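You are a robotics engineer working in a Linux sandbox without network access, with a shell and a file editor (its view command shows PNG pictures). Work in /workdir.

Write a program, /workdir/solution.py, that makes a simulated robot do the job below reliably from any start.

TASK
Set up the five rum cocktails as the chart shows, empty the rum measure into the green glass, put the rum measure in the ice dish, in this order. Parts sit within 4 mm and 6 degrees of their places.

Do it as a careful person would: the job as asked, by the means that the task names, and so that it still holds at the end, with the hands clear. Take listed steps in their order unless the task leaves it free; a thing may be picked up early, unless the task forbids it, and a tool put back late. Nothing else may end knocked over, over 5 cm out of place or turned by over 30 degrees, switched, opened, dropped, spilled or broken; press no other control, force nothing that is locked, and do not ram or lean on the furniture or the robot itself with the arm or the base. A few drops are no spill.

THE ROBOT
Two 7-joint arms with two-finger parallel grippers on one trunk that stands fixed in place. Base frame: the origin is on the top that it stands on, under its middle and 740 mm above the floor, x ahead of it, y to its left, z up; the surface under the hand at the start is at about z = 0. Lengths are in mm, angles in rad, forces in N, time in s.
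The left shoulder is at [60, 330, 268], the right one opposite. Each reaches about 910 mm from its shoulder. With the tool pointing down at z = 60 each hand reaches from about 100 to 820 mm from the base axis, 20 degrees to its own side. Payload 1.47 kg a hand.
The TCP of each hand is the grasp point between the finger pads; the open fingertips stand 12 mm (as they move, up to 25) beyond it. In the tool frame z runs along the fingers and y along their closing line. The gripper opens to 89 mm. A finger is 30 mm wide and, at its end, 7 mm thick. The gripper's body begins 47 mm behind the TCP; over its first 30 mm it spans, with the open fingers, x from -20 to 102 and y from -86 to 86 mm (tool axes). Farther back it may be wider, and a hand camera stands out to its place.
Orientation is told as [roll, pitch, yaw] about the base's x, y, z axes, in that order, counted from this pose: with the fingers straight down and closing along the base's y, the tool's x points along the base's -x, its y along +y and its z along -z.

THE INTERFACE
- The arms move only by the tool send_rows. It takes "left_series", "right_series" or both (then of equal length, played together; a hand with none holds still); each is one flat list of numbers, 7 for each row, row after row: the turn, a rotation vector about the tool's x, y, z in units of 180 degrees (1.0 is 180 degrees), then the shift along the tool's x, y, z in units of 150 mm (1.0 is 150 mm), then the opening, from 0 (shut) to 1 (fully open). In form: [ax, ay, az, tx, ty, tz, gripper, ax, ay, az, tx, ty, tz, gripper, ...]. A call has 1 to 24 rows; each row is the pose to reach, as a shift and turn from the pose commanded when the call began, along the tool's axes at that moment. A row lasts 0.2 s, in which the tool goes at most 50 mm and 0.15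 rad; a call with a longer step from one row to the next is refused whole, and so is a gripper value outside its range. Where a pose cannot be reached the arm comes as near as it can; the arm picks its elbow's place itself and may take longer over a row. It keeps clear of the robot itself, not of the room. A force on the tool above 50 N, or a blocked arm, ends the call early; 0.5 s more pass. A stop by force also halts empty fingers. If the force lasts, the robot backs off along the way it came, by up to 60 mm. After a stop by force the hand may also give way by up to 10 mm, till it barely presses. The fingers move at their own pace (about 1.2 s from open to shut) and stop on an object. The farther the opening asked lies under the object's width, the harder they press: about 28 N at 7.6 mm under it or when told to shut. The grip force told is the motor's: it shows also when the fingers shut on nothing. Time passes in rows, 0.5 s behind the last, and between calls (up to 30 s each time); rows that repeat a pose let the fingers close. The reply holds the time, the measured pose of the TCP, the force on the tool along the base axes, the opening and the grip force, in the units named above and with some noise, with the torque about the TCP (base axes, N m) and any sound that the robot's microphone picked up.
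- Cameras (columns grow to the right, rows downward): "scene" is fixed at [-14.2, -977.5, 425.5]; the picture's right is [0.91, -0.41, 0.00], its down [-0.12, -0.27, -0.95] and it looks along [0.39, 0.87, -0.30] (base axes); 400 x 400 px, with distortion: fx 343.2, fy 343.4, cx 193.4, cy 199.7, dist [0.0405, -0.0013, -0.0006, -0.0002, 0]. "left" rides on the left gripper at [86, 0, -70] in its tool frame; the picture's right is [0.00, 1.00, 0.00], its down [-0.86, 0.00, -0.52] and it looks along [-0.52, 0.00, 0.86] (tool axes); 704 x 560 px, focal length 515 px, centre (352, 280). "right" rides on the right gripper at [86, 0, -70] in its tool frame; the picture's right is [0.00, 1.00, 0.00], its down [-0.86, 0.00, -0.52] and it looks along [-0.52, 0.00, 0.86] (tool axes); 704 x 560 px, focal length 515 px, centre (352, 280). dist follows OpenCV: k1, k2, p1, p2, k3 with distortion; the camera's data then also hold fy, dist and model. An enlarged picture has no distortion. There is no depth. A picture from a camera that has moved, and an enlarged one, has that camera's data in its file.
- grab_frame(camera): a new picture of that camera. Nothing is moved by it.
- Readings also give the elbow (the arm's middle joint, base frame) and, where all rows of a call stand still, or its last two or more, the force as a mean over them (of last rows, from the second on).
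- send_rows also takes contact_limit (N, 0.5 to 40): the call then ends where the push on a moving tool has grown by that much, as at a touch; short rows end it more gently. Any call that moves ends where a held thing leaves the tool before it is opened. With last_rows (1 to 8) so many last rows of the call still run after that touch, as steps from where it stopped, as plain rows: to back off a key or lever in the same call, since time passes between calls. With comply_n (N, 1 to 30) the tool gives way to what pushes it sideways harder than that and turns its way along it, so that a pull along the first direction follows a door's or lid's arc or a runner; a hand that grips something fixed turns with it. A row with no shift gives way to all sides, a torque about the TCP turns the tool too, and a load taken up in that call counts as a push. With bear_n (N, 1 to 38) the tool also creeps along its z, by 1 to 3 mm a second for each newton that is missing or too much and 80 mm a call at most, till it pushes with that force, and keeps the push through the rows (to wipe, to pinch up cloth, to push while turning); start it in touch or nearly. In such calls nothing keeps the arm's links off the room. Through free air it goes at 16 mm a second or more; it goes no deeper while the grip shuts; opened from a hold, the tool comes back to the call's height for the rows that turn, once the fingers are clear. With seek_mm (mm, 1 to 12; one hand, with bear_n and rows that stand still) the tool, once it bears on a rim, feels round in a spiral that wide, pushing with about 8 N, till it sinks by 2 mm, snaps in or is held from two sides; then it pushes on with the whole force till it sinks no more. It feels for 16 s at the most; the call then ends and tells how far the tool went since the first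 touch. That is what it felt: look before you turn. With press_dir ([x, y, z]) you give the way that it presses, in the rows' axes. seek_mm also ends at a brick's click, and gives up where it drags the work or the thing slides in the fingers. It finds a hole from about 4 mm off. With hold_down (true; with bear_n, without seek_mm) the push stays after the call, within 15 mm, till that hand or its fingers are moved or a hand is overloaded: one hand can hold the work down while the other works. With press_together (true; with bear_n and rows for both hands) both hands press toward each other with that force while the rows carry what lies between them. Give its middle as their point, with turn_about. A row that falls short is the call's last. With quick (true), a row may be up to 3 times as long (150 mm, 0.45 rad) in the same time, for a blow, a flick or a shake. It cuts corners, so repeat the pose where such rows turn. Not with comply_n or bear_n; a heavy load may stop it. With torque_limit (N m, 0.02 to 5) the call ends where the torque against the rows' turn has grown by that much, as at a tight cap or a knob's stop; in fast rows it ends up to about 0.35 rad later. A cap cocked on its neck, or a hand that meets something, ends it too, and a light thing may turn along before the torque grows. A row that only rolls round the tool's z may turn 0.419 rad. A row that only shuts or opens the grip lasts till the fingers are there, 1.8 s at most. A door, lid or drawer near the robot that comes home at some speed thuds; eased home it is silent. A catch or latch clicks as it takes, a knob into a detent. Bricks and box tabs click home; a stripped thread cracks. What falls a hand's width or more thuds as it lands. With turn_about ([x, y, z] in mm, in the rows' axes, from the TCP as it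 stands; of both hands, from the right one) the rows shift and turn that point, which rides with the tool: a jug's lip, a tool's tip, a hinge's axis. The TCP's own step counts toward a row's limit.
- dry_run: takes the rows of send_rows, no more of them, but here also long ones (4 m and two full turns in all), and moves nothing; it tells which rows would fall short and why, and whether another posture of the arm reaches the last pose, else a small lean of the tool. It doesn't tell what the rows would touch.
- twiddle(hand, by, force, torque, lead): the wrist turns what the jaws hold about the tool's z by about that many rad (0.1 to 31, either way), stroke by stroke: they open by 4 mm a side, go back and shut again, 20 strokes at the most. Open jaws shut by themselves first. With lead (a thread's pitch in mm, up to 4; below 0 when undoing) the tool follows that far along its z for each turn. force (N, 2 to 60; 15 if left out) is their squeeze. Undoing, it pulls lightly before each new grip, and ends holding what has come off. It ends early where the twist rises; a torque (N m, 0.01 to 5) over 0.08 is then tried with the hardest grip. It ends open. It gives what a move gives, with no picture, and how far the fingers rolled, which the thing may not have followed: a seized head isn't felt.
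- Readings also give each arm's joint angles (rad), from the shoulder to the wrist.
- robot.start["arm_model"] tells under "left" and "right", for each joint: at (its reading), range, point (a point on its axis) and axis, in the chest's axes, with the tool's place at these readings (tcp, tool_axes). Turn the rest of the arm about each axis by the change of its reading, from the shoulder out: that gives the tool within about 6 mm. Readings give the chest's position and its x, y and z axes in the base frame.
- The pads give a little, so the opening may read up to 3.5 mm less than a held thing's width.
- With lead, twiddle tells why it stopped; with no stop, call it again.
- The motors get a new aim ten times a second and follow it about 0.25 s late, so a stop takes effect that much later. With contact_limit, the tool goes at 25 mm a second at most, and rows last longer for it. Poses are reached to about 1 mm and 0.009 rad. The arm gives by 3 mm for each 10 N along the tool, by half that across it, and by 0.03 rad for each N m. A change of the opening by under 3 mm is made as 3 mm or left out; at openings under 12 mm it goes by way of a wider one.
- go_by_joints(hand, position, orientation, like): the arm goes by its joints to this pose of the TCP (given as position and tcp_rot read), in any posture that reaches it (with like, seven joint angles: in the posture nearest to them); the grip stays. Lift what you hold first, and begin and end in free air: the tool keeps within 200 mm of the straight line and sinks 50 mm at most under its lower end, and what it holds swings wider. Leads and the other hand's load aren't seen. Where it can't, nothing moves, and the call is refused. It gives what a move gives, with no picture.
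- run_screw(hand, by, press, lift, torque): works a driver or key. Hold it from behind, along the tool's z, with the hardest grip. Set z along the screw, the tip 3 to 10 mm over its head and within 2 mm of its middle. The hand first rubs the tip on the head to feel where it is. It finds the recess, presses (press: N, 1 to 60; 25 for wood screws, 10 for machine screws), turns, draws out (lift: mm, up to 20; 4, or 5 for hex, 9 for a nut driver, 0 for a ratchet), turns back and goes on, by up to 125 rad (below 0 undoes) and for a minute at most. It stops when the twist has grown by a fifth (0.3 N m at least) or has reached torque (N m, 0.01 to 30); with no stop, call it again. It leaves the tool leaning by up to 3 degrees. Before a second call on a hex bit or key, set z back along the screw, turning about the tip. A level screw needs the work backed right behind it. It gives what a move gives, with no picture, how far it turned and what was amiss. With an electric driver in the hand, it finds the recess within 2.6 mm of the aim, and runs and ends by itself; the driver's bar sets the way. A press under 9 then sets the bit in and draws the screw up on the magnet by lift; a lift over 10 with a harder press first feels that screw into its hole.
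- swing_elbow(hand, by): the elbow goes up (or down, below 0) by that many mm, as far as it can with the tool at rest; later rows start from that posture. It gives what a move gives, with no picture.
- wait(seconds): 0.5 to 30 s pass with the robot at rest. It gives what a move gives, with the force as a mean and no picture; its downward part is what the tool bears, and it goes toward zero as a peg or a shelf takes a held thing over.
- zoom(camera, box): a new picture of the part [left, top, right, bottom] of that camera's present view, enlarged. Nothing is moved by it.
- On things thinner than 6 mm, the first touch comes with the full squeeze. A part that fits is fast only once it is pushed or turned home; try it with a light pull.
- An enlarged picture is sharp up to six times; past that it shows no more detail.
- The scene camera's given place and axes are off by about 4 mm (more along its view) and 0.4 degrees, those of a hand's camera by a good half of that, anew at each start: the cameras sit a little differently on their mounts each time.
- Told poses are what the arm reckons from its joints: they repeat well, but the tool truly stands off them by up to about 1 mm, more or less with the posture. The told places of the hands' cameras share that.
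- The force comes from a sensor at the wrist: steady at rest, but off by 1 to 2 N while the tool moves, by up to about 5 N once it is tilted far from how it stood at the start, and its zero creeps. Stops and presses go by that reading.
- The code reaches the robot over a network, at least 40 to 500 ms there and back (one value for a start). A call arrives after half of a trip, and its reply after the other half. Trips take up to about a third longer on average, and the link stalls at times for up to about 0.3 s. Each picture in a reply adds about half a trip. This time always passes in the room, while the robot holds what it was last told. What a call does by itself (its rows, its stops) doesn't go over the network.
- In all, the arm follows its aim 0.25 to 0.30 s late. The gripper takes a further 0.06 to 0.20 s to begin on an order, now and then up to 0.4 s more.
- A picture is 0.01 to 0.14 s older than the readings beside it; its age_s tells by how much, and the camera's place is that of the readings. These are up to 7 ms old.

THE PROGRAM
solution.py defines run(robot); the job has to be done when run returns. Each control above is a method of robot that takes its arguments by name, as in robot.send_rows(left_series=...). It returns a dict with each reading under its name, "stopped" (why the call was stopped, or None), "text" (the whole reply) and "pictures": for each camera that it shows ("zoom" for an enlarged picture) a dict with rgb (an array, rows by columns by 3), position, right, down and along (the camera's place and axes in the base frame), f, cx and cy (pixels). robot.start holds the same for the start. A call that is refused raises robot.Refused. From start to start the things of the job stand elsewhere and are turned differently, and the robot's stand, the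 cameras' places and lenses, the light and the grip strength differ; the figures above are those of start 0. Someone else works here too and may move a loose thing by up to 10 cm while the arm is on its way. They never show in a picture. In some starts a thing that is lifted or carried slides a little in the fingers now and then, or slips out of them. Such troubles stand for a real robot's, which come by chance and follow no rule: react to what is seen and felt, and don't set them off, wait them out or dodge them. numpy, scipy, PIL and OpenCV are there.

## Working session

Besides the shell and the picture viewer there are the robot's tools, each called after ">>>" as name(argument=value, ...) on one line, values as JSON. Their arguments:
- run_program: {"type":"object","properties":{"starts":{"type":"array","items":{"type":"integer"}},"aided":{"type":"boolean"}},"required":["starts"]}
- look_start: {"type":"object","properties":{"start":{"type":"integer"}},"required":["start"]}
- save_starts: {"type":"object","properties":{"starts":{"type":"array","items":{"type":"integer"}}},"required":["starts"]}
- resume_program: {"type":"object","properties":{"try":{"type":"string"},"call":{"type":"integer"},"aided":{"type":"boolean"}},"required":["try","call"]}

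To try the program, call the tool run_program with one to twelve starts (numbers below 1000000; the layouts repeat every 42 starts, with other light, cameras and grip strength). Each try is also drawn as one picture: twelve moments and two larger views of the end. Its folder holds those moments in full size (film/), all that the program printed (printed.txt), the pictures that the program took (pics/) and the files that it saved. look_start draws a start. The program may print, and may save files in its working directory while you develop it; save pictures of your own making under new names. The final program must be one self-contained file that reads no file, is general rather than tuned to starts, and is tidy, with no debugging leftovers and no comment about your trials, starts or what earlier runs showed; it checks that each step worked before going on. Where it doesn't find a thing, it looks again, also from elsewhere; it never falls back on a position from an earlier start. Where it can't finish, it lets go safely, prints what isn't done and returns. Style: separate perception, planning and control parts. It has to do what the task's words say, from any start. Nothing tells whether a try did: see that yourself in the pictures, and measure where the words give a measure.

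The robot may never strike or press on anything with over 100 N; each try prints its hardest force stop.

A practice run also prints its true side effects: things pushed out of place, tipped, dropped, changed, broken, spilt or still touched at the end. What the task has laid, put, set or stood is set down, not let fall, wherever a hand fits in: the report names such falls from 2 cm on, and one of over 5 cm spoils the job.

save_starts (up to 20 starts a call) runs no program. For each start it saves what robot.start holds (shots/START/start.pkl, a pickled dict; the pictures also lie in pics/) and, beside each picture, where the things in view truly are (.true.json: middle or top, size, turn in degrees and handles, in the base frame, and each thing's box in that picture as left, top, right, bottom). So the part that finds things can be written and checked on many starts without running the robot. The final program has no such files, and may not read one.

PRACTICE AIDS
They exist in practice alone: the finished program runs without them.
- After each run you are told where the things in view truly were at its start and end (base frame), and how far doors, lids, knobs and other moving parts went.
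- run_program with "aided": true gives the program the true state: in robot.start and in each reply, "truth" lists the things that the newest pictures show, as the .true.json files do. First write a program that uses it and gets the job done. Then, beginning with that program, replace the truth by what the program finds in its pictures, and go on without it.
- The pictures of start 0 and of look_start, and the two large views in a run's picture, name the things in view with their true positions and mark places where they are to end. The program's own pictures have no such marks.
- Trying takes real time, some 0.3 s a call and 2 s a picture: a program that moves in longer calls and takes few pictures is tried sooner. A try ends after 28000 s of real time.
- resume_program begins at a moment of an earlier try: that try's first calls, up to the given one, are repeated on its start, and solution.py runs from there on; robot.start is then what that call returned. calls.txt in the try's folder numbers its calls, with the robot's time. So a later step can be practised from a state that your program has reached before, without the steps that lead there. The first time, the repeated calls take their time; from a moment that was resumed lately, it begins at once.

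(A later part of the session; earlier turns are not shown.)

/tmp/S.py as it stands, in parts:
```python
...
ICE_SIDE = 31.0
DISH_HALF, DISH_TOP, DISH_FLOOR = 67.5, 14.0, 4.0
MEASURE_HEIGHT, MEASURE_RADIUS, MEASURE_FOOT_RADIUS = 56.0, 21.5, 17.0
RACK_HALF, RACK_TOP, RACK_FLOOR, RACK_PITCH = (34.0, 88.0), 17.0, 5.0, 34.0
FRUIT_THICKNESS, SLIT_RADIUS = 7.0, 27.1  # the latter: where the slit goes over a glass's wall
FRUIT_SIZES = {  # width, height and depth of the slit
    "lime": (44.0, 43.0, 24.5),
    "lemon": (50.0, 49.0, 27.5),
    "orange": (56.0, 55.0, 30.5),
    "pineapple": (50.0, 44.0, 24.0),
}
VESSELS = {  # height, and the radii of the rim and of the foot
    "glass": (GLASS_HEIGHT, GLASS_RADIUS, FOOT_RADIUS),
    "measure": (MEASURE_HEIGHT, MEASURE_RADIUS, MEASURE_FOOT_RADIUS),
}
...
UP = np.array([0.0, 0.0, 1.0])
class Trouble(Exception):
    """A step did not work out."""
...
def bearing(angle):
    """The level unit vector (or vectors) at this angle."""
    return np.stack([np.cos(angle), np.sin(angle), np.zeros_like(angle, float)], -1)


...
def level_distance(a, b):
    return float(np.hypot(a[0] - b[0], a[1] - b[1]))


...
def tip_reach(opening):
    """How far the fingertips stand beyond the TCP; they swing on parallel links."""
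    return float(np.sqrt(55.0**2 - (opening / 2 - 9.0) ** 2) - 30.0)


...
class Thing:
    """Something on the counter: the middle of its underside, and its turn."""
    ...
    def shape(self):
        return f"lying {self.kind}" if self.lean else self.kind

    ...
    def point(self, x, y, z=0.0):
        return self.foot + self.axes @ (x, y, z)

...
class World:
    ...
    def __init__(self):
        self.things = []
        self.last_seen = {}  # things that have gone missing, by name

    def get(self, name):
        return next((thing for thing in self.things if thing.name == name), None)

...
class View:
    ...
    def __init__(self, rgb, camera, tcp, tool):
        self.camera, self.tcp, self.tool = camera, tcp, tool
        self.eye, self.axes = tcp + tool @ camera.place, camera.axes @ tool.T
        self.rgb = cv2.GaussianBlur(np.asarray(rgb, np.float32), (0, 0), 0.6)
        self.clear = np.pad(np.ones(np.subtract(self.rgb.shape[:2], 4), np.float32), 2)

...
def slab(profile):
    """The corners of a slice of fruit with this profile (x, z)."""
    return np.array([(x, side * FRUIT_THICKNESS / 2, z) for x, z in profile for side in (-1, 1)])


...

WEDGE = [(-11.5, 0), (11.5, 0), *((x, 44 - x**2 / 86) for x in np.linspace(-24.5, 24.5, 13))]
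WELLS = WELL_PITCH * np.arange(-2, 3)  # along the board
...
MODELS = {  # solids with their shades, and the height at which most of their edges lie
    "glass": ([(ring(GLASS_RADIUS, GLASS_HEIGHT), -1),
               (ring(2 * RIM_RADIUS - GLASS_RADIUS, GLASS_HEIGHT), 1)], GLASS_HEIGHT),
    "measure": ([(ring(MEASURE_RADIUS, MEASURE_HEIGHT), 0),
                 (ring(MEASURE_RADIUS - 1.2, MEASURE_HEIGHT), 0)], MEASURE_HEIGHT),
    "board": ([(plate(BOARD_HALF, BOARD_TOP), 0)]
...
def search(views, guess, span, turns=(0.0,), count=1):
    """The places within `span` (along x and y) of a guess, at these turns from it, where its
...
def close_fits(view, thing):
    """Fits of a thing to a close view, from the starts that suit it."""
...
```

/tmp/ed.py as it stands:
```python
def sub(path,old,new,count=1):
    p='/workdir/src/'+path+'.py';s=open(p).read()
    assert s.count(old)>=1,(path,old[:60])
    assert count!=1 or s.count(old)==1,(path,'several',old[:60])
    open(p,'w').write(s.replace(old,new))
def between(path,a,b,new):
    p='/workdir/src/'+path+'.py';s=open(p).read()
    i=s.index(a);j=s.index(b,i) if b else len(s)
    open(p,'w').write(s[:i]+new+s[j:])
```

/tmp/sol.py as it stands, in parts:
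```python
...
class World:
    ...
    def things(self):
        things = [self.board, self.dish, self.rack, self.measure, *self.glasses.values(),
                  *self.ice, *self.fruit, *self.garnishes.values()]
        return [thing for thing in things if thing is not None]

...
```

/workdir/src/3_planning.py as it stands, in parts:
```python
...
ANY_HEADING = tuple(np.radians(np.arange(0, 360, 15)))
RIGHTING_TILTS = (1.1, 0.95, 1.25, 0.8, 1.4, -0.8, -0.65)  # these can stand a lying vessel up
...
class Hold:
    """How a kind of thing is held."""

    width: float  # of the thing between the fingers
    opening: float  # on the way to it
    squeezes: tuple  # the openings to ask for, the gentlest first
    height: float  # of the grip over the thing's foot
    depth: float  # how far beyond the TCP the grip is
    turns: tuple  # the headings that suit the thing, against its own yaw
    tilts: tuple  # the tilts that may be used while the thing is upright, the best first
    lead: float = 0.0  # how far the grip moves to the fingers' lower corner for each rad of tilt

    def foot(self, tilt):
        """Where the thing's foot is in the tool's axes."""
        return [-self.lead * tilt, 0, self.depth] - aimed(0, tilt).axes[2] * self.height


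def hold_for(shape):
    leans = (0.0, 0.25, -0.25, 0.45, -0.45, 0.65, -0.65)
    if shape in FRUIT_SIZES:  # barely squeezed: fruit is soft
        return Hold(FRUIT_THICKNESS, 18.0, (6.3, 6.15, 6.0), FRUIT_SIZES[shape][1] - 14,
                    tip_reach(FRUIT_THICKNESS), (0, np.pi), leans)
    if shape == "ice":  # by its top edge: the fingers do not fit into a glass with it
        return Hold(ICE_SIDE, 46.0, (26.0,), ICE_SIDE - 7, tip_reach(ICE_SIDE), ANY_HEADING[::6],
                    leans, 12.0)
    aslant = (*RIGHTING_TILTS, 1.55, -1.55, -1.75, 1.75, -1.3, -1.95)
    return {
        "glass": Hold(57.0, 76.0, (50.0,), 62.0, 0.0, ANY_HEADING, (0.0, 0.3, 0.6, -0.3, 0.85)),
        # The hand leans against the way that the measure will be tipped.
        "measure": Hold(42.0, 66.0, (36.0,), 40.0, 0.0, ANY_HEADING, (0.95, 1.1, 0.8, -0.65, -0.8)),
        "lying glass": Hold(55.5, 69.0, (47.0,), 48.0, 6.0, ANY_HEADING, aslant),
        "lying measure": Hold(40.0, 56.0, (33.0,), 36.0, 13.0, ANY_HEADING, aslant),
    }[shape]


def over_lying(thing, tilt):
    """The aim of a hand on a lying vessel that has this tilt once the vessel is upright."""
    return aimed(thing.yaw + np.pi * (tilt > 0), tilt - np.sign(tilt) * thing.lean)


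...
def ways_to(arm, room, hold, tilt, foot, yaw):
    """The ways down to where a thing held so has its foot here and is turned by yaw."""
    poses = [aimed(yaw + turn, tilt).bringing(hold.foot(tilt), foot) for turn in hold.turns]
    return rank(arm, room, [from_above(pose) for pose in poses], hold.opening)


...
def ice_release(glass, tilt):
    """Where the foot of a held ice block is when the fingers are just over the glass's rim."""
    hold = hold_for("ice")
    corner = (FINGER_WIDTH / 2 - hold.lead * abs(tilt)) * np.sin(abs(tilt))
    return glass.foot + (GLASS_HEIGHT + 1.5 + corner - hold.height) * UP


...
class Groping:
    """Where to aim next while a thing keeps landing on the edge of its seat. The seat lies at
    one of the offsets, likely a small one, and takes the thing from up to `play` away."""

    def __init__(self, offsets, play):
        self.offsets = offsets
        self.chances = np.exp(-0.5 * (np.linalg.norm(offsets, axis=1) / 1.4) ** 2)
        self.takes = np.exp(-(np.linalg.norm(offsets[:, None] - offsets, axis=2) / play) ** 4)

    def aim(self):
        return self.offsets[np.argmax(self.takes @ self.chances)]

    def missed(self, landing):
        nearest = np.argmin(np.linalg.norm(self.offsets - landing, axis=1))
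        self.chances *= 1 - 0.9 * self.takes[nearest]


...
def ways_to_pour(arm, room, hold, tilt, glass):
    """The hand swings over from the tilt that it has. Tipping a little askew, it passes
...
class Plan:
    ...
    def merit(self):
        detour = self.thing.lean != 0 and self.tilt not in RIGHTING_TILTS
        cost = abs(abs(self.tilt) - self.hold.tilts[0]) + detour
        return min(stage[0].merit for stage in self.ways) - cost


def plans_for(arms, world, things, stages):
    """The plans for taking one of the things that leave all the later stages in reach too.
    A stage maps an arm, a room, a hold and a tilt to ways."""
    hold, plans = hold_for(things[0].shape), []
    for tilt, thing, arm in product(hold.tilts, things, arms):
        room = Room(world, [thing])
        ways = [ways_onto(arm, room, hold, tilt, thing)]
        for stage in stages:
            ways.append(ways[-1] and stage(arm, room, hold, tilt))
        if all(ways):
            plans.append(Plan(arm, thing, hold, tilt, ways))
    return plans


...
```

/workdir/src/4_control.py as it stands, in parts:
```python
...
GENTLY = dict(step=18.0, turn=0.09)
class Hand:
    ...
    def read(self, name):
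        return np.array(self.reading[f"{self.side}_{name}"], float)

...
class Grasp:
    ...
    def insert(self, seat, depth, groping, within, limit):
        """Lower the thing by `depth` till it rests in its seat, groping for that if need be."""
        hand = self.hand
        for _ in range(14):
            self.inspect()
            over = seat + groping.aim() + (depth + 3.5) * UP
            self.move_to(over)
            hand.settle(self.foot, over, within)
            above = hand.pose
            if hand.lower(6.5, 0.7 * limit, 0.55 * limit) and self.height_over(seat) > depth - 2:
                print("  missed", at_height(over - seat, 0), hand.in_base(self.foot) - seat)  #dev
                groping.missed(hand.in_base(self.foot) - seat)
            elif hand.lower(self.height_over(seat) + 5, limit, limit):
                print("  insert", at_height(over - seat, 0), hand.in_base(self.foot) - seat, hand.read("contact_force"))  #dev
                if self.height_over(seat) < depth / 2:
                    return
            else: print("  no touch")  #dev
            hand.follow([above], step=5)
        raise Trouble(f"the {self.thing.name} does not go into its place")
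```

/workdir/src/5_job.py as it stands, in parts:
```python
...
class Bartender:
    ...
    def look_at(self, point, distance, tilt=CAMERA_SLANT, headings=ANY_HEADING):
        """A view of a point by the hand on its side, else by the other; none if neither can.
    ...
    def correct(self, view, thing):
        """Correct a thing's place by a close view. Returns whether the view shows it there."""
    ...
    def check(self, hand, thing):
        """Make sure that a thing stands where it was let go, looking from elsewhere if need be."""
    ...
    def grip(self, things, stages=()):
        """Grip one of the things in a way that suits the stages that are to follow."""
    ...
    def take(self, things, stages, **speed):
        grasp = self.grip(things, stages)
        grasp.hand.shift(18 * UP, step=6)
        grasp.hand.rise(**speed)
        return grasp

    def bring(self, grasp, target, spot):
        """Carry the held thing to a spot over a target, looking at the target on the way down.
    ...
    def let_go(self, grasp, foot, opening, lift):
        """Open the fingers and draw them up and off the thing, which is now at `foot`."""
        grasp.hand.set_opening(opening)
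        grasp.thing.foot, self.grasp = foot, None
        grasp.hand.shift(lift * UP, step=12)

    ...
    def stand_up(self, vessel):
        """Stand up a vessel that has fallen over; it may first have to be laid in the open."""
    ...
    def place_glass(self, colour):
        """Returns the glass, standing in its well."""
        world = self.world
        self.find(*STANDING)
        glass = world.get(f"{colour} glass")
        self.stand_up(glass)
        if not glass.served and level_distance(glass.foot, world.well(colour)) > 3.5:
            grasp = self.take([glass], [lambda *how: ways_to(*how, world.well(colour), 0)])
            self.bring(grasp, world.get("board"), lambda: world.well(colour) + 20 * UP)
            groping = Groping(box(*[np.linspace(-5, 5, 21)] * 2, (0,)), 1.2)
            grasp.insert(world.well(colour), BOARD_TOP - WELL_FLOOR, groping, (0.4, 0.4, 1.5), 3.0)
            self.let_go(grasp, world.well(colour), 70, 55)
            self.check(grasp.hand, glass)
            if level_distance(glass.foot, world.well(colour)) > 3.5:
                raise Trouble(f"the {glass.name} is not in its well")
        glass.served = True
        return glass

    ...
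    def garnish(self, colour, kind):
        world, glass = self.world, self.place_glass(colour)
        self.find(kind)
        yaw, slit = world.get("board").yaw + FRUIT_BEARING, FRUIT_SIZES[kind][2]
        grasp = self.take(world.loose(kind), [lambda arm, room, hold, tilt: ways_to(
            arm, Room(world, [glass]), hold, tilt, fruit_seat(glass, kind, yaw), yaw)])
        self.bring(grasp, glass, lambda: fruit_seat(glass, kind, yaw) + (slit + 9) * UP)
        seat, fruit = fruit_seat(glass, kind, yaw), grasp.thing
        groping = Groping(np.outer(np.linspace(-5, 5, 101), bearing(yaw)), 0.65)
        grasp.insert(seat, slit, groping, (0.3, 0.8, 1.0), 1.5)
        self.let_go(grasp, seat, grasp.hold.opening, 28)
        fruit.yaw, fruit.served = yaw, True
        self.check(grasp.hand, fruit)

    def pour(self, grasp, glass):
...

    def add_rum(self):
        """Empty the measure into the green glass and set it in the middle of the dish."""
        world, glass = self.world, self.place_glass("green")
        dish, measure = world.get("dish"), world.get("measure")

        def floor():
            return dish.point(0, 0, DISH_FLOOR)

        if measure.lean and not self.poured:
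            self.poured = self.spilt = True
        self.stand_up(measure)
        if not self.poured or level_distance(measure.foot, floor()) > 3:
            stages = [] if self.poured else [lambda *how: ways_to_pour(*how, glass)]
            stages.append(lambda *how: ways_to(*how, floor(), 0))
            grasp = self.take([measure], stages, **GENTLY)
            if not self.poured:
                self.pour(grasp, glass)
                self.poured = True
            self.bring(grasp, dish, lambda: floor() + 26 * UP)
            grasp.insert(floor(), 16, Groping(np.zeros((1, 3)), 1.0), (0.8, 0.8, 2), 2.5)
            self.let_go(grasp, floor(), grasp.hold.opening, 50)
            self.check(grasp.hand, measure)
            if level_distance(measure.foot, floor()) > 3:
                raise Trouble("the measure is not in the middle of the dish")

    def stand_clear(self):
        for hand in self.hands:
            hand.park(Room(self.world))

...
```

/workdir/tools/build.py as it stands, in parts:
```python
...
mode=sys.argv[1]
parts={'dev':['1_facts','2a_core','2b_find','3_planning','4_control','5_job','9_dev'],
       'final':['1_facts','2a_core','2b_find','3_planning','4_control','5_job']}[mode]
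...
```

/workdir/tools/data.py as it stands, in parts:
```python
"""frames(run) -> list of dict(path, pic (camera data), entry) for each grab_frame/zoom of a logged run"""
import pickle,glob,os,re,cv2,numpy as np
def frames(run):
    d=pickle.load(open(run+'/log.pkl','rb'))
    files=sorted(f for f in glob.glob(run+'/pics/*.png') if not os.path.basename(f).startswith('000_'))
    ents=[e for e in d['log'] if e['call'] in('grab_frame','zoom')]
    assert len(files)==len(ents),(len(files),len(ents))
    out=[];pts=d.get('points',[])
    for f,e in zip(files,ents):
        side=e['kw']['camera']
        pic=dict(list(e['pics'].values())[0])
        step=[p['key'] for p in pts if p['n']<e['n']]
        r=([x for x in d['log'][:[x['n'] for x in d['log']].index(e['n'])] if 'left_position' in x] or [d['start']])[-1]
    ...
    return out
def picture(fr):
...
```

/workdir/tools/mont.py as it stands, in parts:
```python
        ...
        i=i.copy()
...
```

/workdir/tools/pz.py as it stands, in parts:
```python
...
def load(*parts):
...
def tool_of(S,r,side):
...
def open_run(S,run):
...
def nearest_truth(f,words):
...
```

View /tmp/o.png

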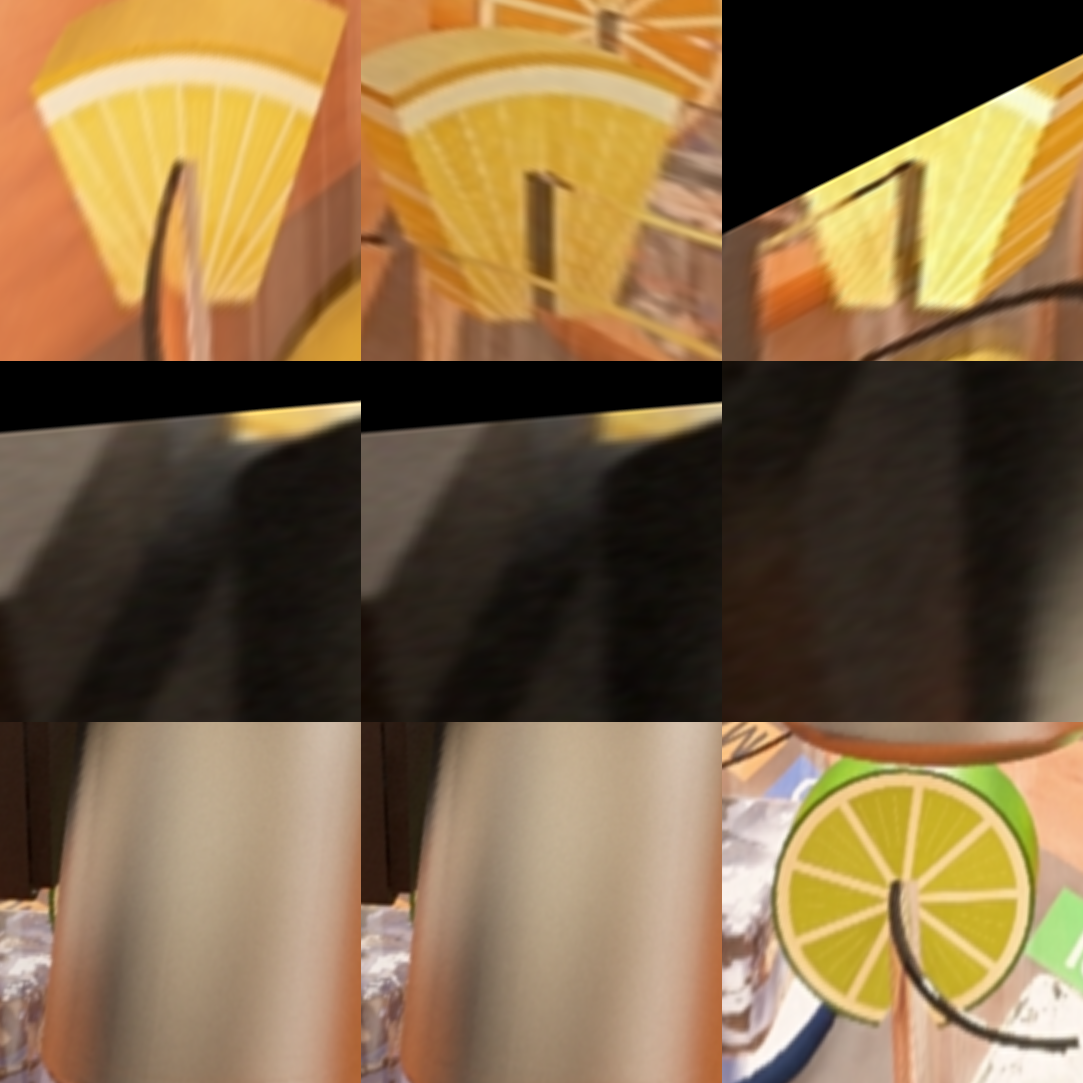

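```bash
cd /workdir && cat > /tmp/q2.py <<'EOF'
import sys;sys.path.insert(0,'/workdir/tools')
from pz import *
import re,os
S=load('1_facts','2a_core','2b_find');S.print=lambda *a:0
num=lambda s:np.array(re.findall(r'-?\d+\.?\d*(?:e-?\d+)?',s),float)
for run in sorted(sum([glob.glob(f'/workdir/runs/{p}*') for p in sys.argv[1:]],[])):
    if not os.path.exists(run+'/log.txt'): continue
    t=open(run+'/log.txt').read()
    if '== garnish yellow' not in t: continue
    d=pickle.load(open(run+'/log.pkl','rb'));L={e['n']:e for e in d['log']}
    t=t.split('== garnish yellow')[1].split('== garnish red')[0]
    P=[p for p in d['points'] if p['key'][0]=='garnish'][-1]
    b=[x for x in P['things'] if x['kind']=='board'][0];rad=S.bearing(b['yaw']+np.radians(30))
    m=re.search(r'plan (\w+) (\S+)',t);side=m[1];o=[];sg=0
    for l in t.splitlines():
        k=re.match(r'\[(\d+)\] +(missed|insert) \[.*?\] (?:True )?\[(.*?)\]',l)
        if k:
            e=L[int(k[1])];v=num(k[3]);tool=tool_of(S,e,side)[1];sg=np.sign(tool[:,0]@rad)
            o.append(f"{k[2][0]}{v@rad:.1f}"+(f"({v[2]:.1f},{e[side+'_contact_force'][2]})" if k[2][0]=='m' and len(o)<4 else ''));ff=e[side+'_finger_force']
    post=re.findall(r'loc pineapple \[(.*?)\]',t)[-1]
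    print(run[-11:],side[0],m[2].rjust(5),'cam out' if sg>0 else 'cam in ',f'post {num(post)@rad:4.1f} ff{ff}',*o)
EOF
python3 /tmp/q2.py 027 029 030 038 041
```

```text
027_start13 r   0.0 cam out post -2.3 ff3.0 i0.4 i-1.3
027_start14 r -0.45 cam in  post -0.8 ff2.5 i-0.3 i-1.5 i0.9
027_start16 r -0.25 cam out post -2.9 ff3.5 i-0.6 i-0.6 i0.8 i-2.1
027_start29 l   0.0 cam out post -2.6 ff3.4 i0.2 i-0.7 i1.3 i-2.6 i2.3 i-2.7 i2.5 i-3.3 i4.0 i0.2 i-0.9 i1.0 i1.1 i0.5 i-1.0 i1.3 i-2.2 i2.4 i1.3 i0.4 i-0.7 i0.9 i-1.8 i1.7 i1.3 i0.5 i-1.2 i1.3 i-2.1 i2.2 i-3.1 i3.1 i-3.7 i3.9 i0.6 i-0.8 i1.3 i-2.6 i2.2 i-2.7 i2.8 i1.0
027_start33 r -0.25 cam out post -1.7 ff3.1 i0.2 i-1.1
/027_start4 r -0.25 cam out post -2.3 ff3.2 i0.2 i-0.7 i1.0 i-2.0
/027_start6 r -0.25 cam in  post -1.0 ff2.9 i0.1
/027_start7 r -0.25 cam out post -2.3 ff2.4 i0.2 i-1.5
/027_start9 l   0.0 cam out post -2.3 ff2.6 i0.2 i-0.6 i1.2 i-1.7
038_start12 r -0.25 cam out post -1.4 ff3.2 m0.2(23.9,-0.2) i-0.8
038_start19 r   0.0 cam out post -1.7 ff3.4 i-0.8
038_start20 r   0.0 cam in  post -0.4 ff2.8 m0.0(23.6,1.6) m-1.3(23.4,1.3) i0.8
038_start29 l   0.0 cam out post -1.5 ff2.8 i-0.3
/038_start3 l   0.0 cam out post -1.3 ff3.7 m0.5(24.2,0.1) i-0.5
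038_start36 l -0.45 cam out post -0.8 ff2.9 m-0.1(23.8,0.1) m1.0(23.8,0.4) i-1.2
038_start37 l   0.0 cam out post -1.9 ff2.2 m-0.1(23.8,-0.2) m1.4(23.9,0.3) i-0.6
038_start38 l   0.0 cam out post -1.4 ff2.0 i-0.4
038_start39 r -0.25 cam in  post -0.5 ff1.7 i-0.3
038_start40 r   0.0 cam out post -1.2 ff4.0 i-0.2
038_start41 r   0.0 cam out post -1.2 ff4.0 i-0.3
041_start18 r   0.0 cam in  post -0.4 ff2.3 i-0.1
041_start31 r   0.0 cam out post -1.3 ff2.4 m-0.2(24.5,0.2) m0.8(23.9,0.6) m-0.9(23.5,1.0) m2.0(23.8,1.0) m-1.5 m-2.9 m1.1 m-1.7 m3.0 i0.1
041_start33 r -0.25 cam out post -2.0 ff4.1 m0.1(24.2,0.5) i-0.9
041_start42 l -0.25 cam in  post -0.2 ff2.7 i0.0
041_start43 l   0.0 cam out post -0.7 ff2.9 i0.0
041_start44 r -0.65 cam in  post  0.5 ff2.1 i0.0
041_start45 l   0.0 cam out post -0.9 ff2.3 m0.3(24.1,0.9) i-0.3
041_start46 r -0.25 cam out post -1.4 ff2.7 m0.8(24.1,0.1) m-0.2(23.9,0.0) m-1.0(22.6,-0.7) m1.8(24.0,0.2) m-2.0 m3.4 m1.1 m-3.8 m0.2 m2.5 m-2.1 i-1.6
041_start47 r   0.0 cam out post -1.6 ff2.8 i-0.4
```

```bash
cd /workdir && cat > /tmp/q3.py <<'EOF'
import sys;sys.path.insert(0,'/workdir/tools')
from pz import *
import os
S=load('1_facts','2a_core','2b_find');S.print=lambda *a:0
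W=lambda b,t,k:[(S.slab([(-b,0),(b,0),*((x,44-x**2/k) for x in np.linspace(-t,t,13))]),0)]
M={'old':W(11.5,24.5,86),'a':W(11,25,86),'b':W(10.5,24.5,86),'c':W(11,24.5,80),'d':W(10.5,25,86),'e':W(11,25,95)}
R=[]
for run in sorted(glob.glob('/workdir/runs/038*')+glob.glob('/workdir/runs/041*')):
    F=open_run(S,run);N=[n for n,f in F.items() if f['step'] and f['step'][0]=='garnish' and f['step'][1][0]=='yellow' and 'grip' in f['where']]
    if not N: continue
    f=F[N[-1]];v=f['view']();t,foot,yaw=nearest_truth(f,['pineapple']);foot[2]=5
    th=S.Thing('pineapple',foot,yaw);o=[]
    x=S.bearing(yaw)*np.sign(S.bearing(yaw)@v.tool[:,0])
    for k,m in M.items():
        S.MODELS['pineapple']=(m,25.0);fit=max(S.close_fits(v,th),key=lambda f:f.support);o+=[(fit.origin-foot)@x,fit.origin[2]-5,fit.support]
    R.append(o)
R=np.array(R).reshape(len(R),-1,3)
for i,k in enumerate(M): print(k,R[:,i].mean(0),R[:,i].std(0),'shift',(R[:,i,0]-R[:,0,0]).round(1))
EOF
python3 /tmp/q3.py
cat > /tmp/q4.py <<'EOF'
import numpy as np
def sim(spread,play,fac,sig=0.6,half=0.45,N=1500):
    rng=np.random.default_rng(0);o=np.linspace(-5,5,101);T=np.exp(-(np.abs(o[:,None]-o)/play)**4);n=[]
    for _ in range(N):
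        c=np.exp(-0.5*(o/spread)**2);t=rng.normal(0,sig)*(2 if rng.random()<.1 else 1)
        for k in range(1,30):
            l=o[np.argmax(T@c)]+rng.normal(0,0.4)
            if abs(l-t)<half: break
            c*=1-fac*T[np.argmin(abs(o-l-rng.normal(0,.15)))];t+=rng.normal(0,0.12)
        n.append(k)
    n=np.array(n);return f'{spread} {play} {fac}: mean {n.mean():.2f} >6 {np.mean(n>6):.3f} >14 {np.mean(n>14):.3f}'
for a in[(1.4,.65,.9),(1.4,.5,.9),(1.4,.45,.8),(1.0,.5,.8),(1.0,.45,.7),(.8,.45,.8)]: print(sim(*a),'|',sim(*a,half=.3))
EOF
python3 /tmp/q4.py
```

```text
old [-0.17  0.38  0.77] [0.43 0.16 0.06] shift [0. 0. 0. 0. 0. 0. 0. 0. 0. 0. 0. 0. 0. 0. 0. 0. 0. 0. 0. 0.]
a [0.21 0.44 0.76] [0.71 0.2  0.06] shift [ 0.6  0.6  0.6  0.5  0.3 -0.9  0.5  0.5  0.6  0.4  0.5  0.4  0.4  0.3  0.7 -0.1  0.7  0.5  0.4  0.5]
b [0.36 0.1  0.74] [0.71 0.25 0.05] shift [-0.6  1.   0.9  0.2  0.9 -0.2 -0.6  1.   0.9  0.9  0.9  0.8 -0.4  0.7 -0.4  1.   1.1  0.8  0.8  0.9]
c [0.07 0.15 0.73] [0.66 0.23 0.06] shift [-1.1  0.5  0.5  0.5  0.4 -0.6  0.3  0.5  0.4  0.4  0.4  0.4  0.4  0.4 -0.9  0.5  0.8  0.4  0.4  0.4]
d [0.12 0.14 0.74] [0.82 0.23 0.05] shift [ 1.   1.  -0.3  0.   0.9 -0.2  0.9  0.9  0.8 -0.  -0.1 -0.3  0.9  0.  -0.6 -0.2  1.2 -0.3 -0.5  0.7]
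e [ 0.16 -0.01  0.77] [0.5  0.19 0.05] shift [0.2 0.5 0.5 0.4 0.4 0.2 0.3 0.5 0.2 0.3 0.4 0.4 0.4 0.1 0.4 0.6 0.2 0.3 0.2 0.3]
1.4 0.65 0.9: mean 3.02 >6 0.117 >14 0.015 | 1.4 0.65 0.9: mean 6.41 >6 0.328 >14 0.139
1.4 0.5 0.9: mean 2.75 >6 0.082 >14 0.012 | 1.4 0.5 0.9: mean 5.55 >6 0.273 >14 0.102
1.4 0.45 0.8: mean 2.61 >6 0.081 >14 0.008 | 1.4 0.45 0.8: mean 4.92 >6 0.239 >14 0.067
1.0 0.5 0.8: mean 2.52 >6 0.062 >14 0.005 | 1.0 0.5 0.8: mean 4.42 >6 0.204 >14 0.055
1.0 0.45 0.7: mean 2.49 >6 0.056 >14 0.008 | 1.0 0.45 0.7: mean 4.15 >6 0.171 >14 0.038
0.8 0.45 0.8: mean 2.64 >6 0.066 >14 0.011 | 0.8 0.45 0.8: mean 4.08 >6 0.177 >14 0.035
```

```bash
cd /workdir && cat > /tmp/e6.py <<'EOF'
import sys;sys.path.insert(0,'/tmp')
from ed import *
sub('2b_find','WEDGE = [(-11.5, 0), (11.5, 0), *((x, 44 - x**2 / 86) for x in np.linspace(-24.5, 24.5, 13))]',
 'WEDGE = [(-10.8, 0), (10.8, 0), *((x, 44 - x**2 / 95) for x in np.linspace(-25, 25, 13))]')
sub('1_facts','7.0, 27.1  #','7.0, 26.9  #')
f='3_planning'
sub(f,'''    def __init__(self, offsets, play):
        self.offsets = offsets
        self.chances = np.exp(-0.5 * (np.linalg.norm(offsets, axis=1) / 1.4) ** 2)''','''    def __init__(self, offsets, spread, play):
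        self.offsets = offsets
        self.chances = np.exp(-0.5 * (np.linalg.norm(offsets, axis=1) / spread) ** 2)''')
sub(f,'''one of the offsets, likely a small one, and takes the thing from up to `play` away."""''','''one of the offsets, likely within `spread`, and takes the thing from up to `play` away."""''')
sub(f,'1 - 0.9 * self.takes','1 - 0.8 * self.takes')
sub(f,'''for each rad of tilt

''','''for each rad of tilt
    cost: float = 0.0  # what speaks against it

''')
between(f,'def hold_for(','def over_lying(','''def holds_for(shape):
    leans = (0.0, 0.25, -0.25, 0.45, -0.45, 0.65, -0.65)
    if shape in FRUIT_SIZES:  # barely squeezed: fruit is soft
        return [Hold(FRUIT_THICKNESS, 18.0, (6.3, 6.15, 6.0), FRUIT_SIZES[shape][1] - 14,
                     tip_reach(FRUIT_THICKNESS), (0, np.pi), leans)]
    if shape == "ice":  # by its top edge: the fingers do not fit into a glass with it
        return [Hold(ICE_SIDE, 46.0, (26.0,), ICE_SIDE - 7, tip_reach(ICE_SIDE), ANY_HEADING[::6],
                     leans, 12.0)]
    if shape == "glass":
        return [Hold(57.0, 76.0, (50.0,), 62.0, 0.0, ANY_HEADING, (0.0, 0.3, 0.6, -0.3, 0.85))]
    if shape == "measure":  # the hand leans against the way that the measure will be tipped
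        return [Hold(42.0, 66.0, (36.0,), 40.0, 0.0, ANY_HEADING, (0.95, 1.1, 0.8, -0.65, -0.8))]
    # A lying vessel may be hemmed in: then it is taken near an end, or with the fingertips.
    length, radius, foot_radius = VESSELS[shape.removeprefix("lying ")]
    aslant, holds = (*RIGHTING_TILTS, 1.55, -1.55, -1.75, 1.75, -1.3, -1.95), []
    for cost, (shallow, share) in enumerate(product((False, True), (0.6, 0.3, 0.8))):
        width = 2 * (foot_radius + share * (radius - foot_radius))
        depth = tip_reach(width) - (4.0 if shallow else width / 2 - 11.0)
        holds.append(Hold(width, width + 14, (width - 8,), share * length, depth, ANY_HEADING,
                          aslant, cost=0.3 * cost))
    return holds


''')
sub(f,'hold = hold_for("ice")','hold = holds_for("ice")[0]')
sub(f,'self.hold.tilts[0]) + detour','self.hold.tilts[0]) + self.hold.cost + detour')
sub(f,'''    hold, plans = hold_for(things[0].shape), []
    for tilt, thing, arm in product(hold.tilts, things, arms):
''','''    holds, plans = holds_for(things[0].shape), []
    for hold, tilt, thing, arm in product(holds, holds[0].tilts, things, arms):
''')
sub('4_control','for _ in range(14):','for _ in range(20):')
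f='5_job'
sub(f,'* 2, (0,)), 1.2)','* 2, (0,)), 1.4, 1.2)')
sub(f,'bearing(yaw)), 0.65)','bearing(yaw)), 1.0, 0.45)')
between(f,'    def add_rum(','    def stand_clear(','''    def set_in_dish(self, grasp, spot):
        grasp.insert(spot, 16, Groping(np.zeros((1, 3)), 1.0, 1.0), (0.5, 0.5, 2), 2.5)
        self.let_go(grasp, spot, grasp.hold.opening, 50)
        self.check(grasp.hand, grasp.thing)

    def add_rum(self):
        """Empty the measure into the green glass and set it in the middle of the dish."""
        world, glass = self.world, self.place_glass("green")
        dish, measure = world.get("dish"), world.get("measure")

        def floor():
            return dish.point(0, 0, DISH_FLOOR)

        if measure.lean and not self.poured:
            self.poured = self.spilt = True
        self.stand_up(measure)
        if not self.poured or level_distance(measure.foot, floor()) > 10:
            stages = [] if self.poured else [lambda *how: ways_to_pour(*how, glass)]
            stages.append(lambda *how: ways_to(*how, floor(), 0))
            grasp = self.take([measure], stages, **GENTLY)
            if not self.poured:
                self.pour(grasp, glass)
                self.poured = True
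            self.bring(grasp, dish, lambda: floor() + 26 * UP)
            self.set_in_dish(grasp, floor())
        for good_enough in (2.0, 2.5, 3.0):
            for view in self.look_at(floor() + MEASURE_HEIGHT * UP, 240):
                self.correct(view, measure)
                self.correct(view, dish)
            error = floor() - measure.foot
            print("  off middle", error)  #dev
            if np.linalg.norm(error) < good_enough:
                return
            self.set_in_dish(self.grip([measure]), measure.foot + error)
        raise Trouble("the measure is not in the middle of the dish")

''')
EOF
python3 /tmp/e6.py; grep -n "hold_for" src/*.py tools/*.py | head; python3 - <<'EOF'
import sys;sys.path.insert(0,'/workdir/tools')
from pz import *
S=load('1_facts','2a_core','2b_find','3_planning')
for k in('lying glass','lying measure'): print([(round(h.width,1),round(h.height),round(h.depth,1)) for h in S.holds_for(k)])
EOF
grep -n "^\[[0-9]*\] == place_glass red" runs/041_start15/log.txt; cat tools/build.py
```

```text
[(55.2, 49, 5.2), (53.1, 25, 6.6), (56.6, 66, 4.2), (55.2, 49, 17.8), (53.1, 25, 18.1), (56.6, 66, 17.5)]
[(39.4, 34, 15.2), (36.7, 17, 16.8), (41.2, 45, 14.2), (39.4, 34, 19.9), (36.7, 17, 20.2), (41.2, 45, 19.8)]
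73:[168] == place_glass red
98:[203] == place_glass red
"""build.py stub|dev|final [out] [RUNDIR CALL]  (resume at the step that began after CALL)"""
import sys,pickle
mode=sys.argv[1]
parts={'dev':['1_facts','2a_core','2b_find','3_planning','4_control','5_job','9_dev'],
       'final':['1_facts','2a_core','2b_find','3_planning','4_control','5_job']}[mode]
out=sys.argv[2] if len(sys.argv)>2 and sys.argv[2]!='-' else '/workdir/solution.py'
s=''.join(open(f'/workdir/src/{p}.py').read() for p in parts)
if mode=='final': s=''.join(l for l in s.splitlines(True) if '#dev' not in l)
if len(sys.argv)>3:
    d=pickle.load(open(sys.argv[3]+'/log.pkl','rb'))
    p=[p for p in d['points'] if p['n']==int(sys.argv[4])][0]
    p['start']={k:d['start'][k] for k in('arm_model','chest position')}
    s=s.replace('_RESUME = None','_RESUME = '+repr(pickle.dumps(p)))
open(out,'w').write(s)
```

```bash
cd /workdir && ls && cat /tmp/res.sh && cat tools/build.py && wc -l src/*
```

```text
layouts.pkl
pics
runs
shots
solution.py
src
src_bak1
src_bak2
src_bak3
src_bak4
src_bak5
start0
tmp
tools
# res.sh RUN CALL DROPS ONLY
cd /workdir && python3 tools/build.py dev - runs/$1 $2 && sed -i "s/^_DROPS = None/_DROPS = $3/; s/^_ONLY = None/_ONLY = $4/" solution.py
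"""build.py stub|dev|final [out] [RUNDIR CALL]  (resume at the step that began after CALL)"""
import sys,pickle
mode=sys.argv[1]
parts={'dev':['1_facts','2a_core','2b_find','3_planning','4_control','5_job','9_dev'],
       'final':['1_facts','2a_core','2b_find','3_planning','4_control','5_job']}[mode]
out=sys.argv[2] if len(sys.argv)>2 and sys.argv[2]!='-' else '/workdir/solution.py'
s=''.join(open(f'/workdir/src/{p}.py').read() for p in parts)
if mode=='final': s=''.join(l for l in s.splitlines(True) if '#dev' not in l)
if len(sys.argv)>3:
    d=pickle.load(open(sys.argv[3]+'/log.pkl','rb'))
    p=[p for p in d['points'] if p['n']==int(sys.argv[4])][0]
    p['start']={k:d['start'][k] for k in('arm_model','chest position')}
    s=s.replace('_RESUME = None','_RESUME = '+repr(pickle.dumps(p)))
open(out,'w').write(s)
   274 src/1_facts.py
   184 src/2a_core.py
   549 src/2b_find.py
   411 src/3_planning.py
   330 src/4_control.py
   392 src/5_job.py
    96 src/9_dev.py
  2236 total
```

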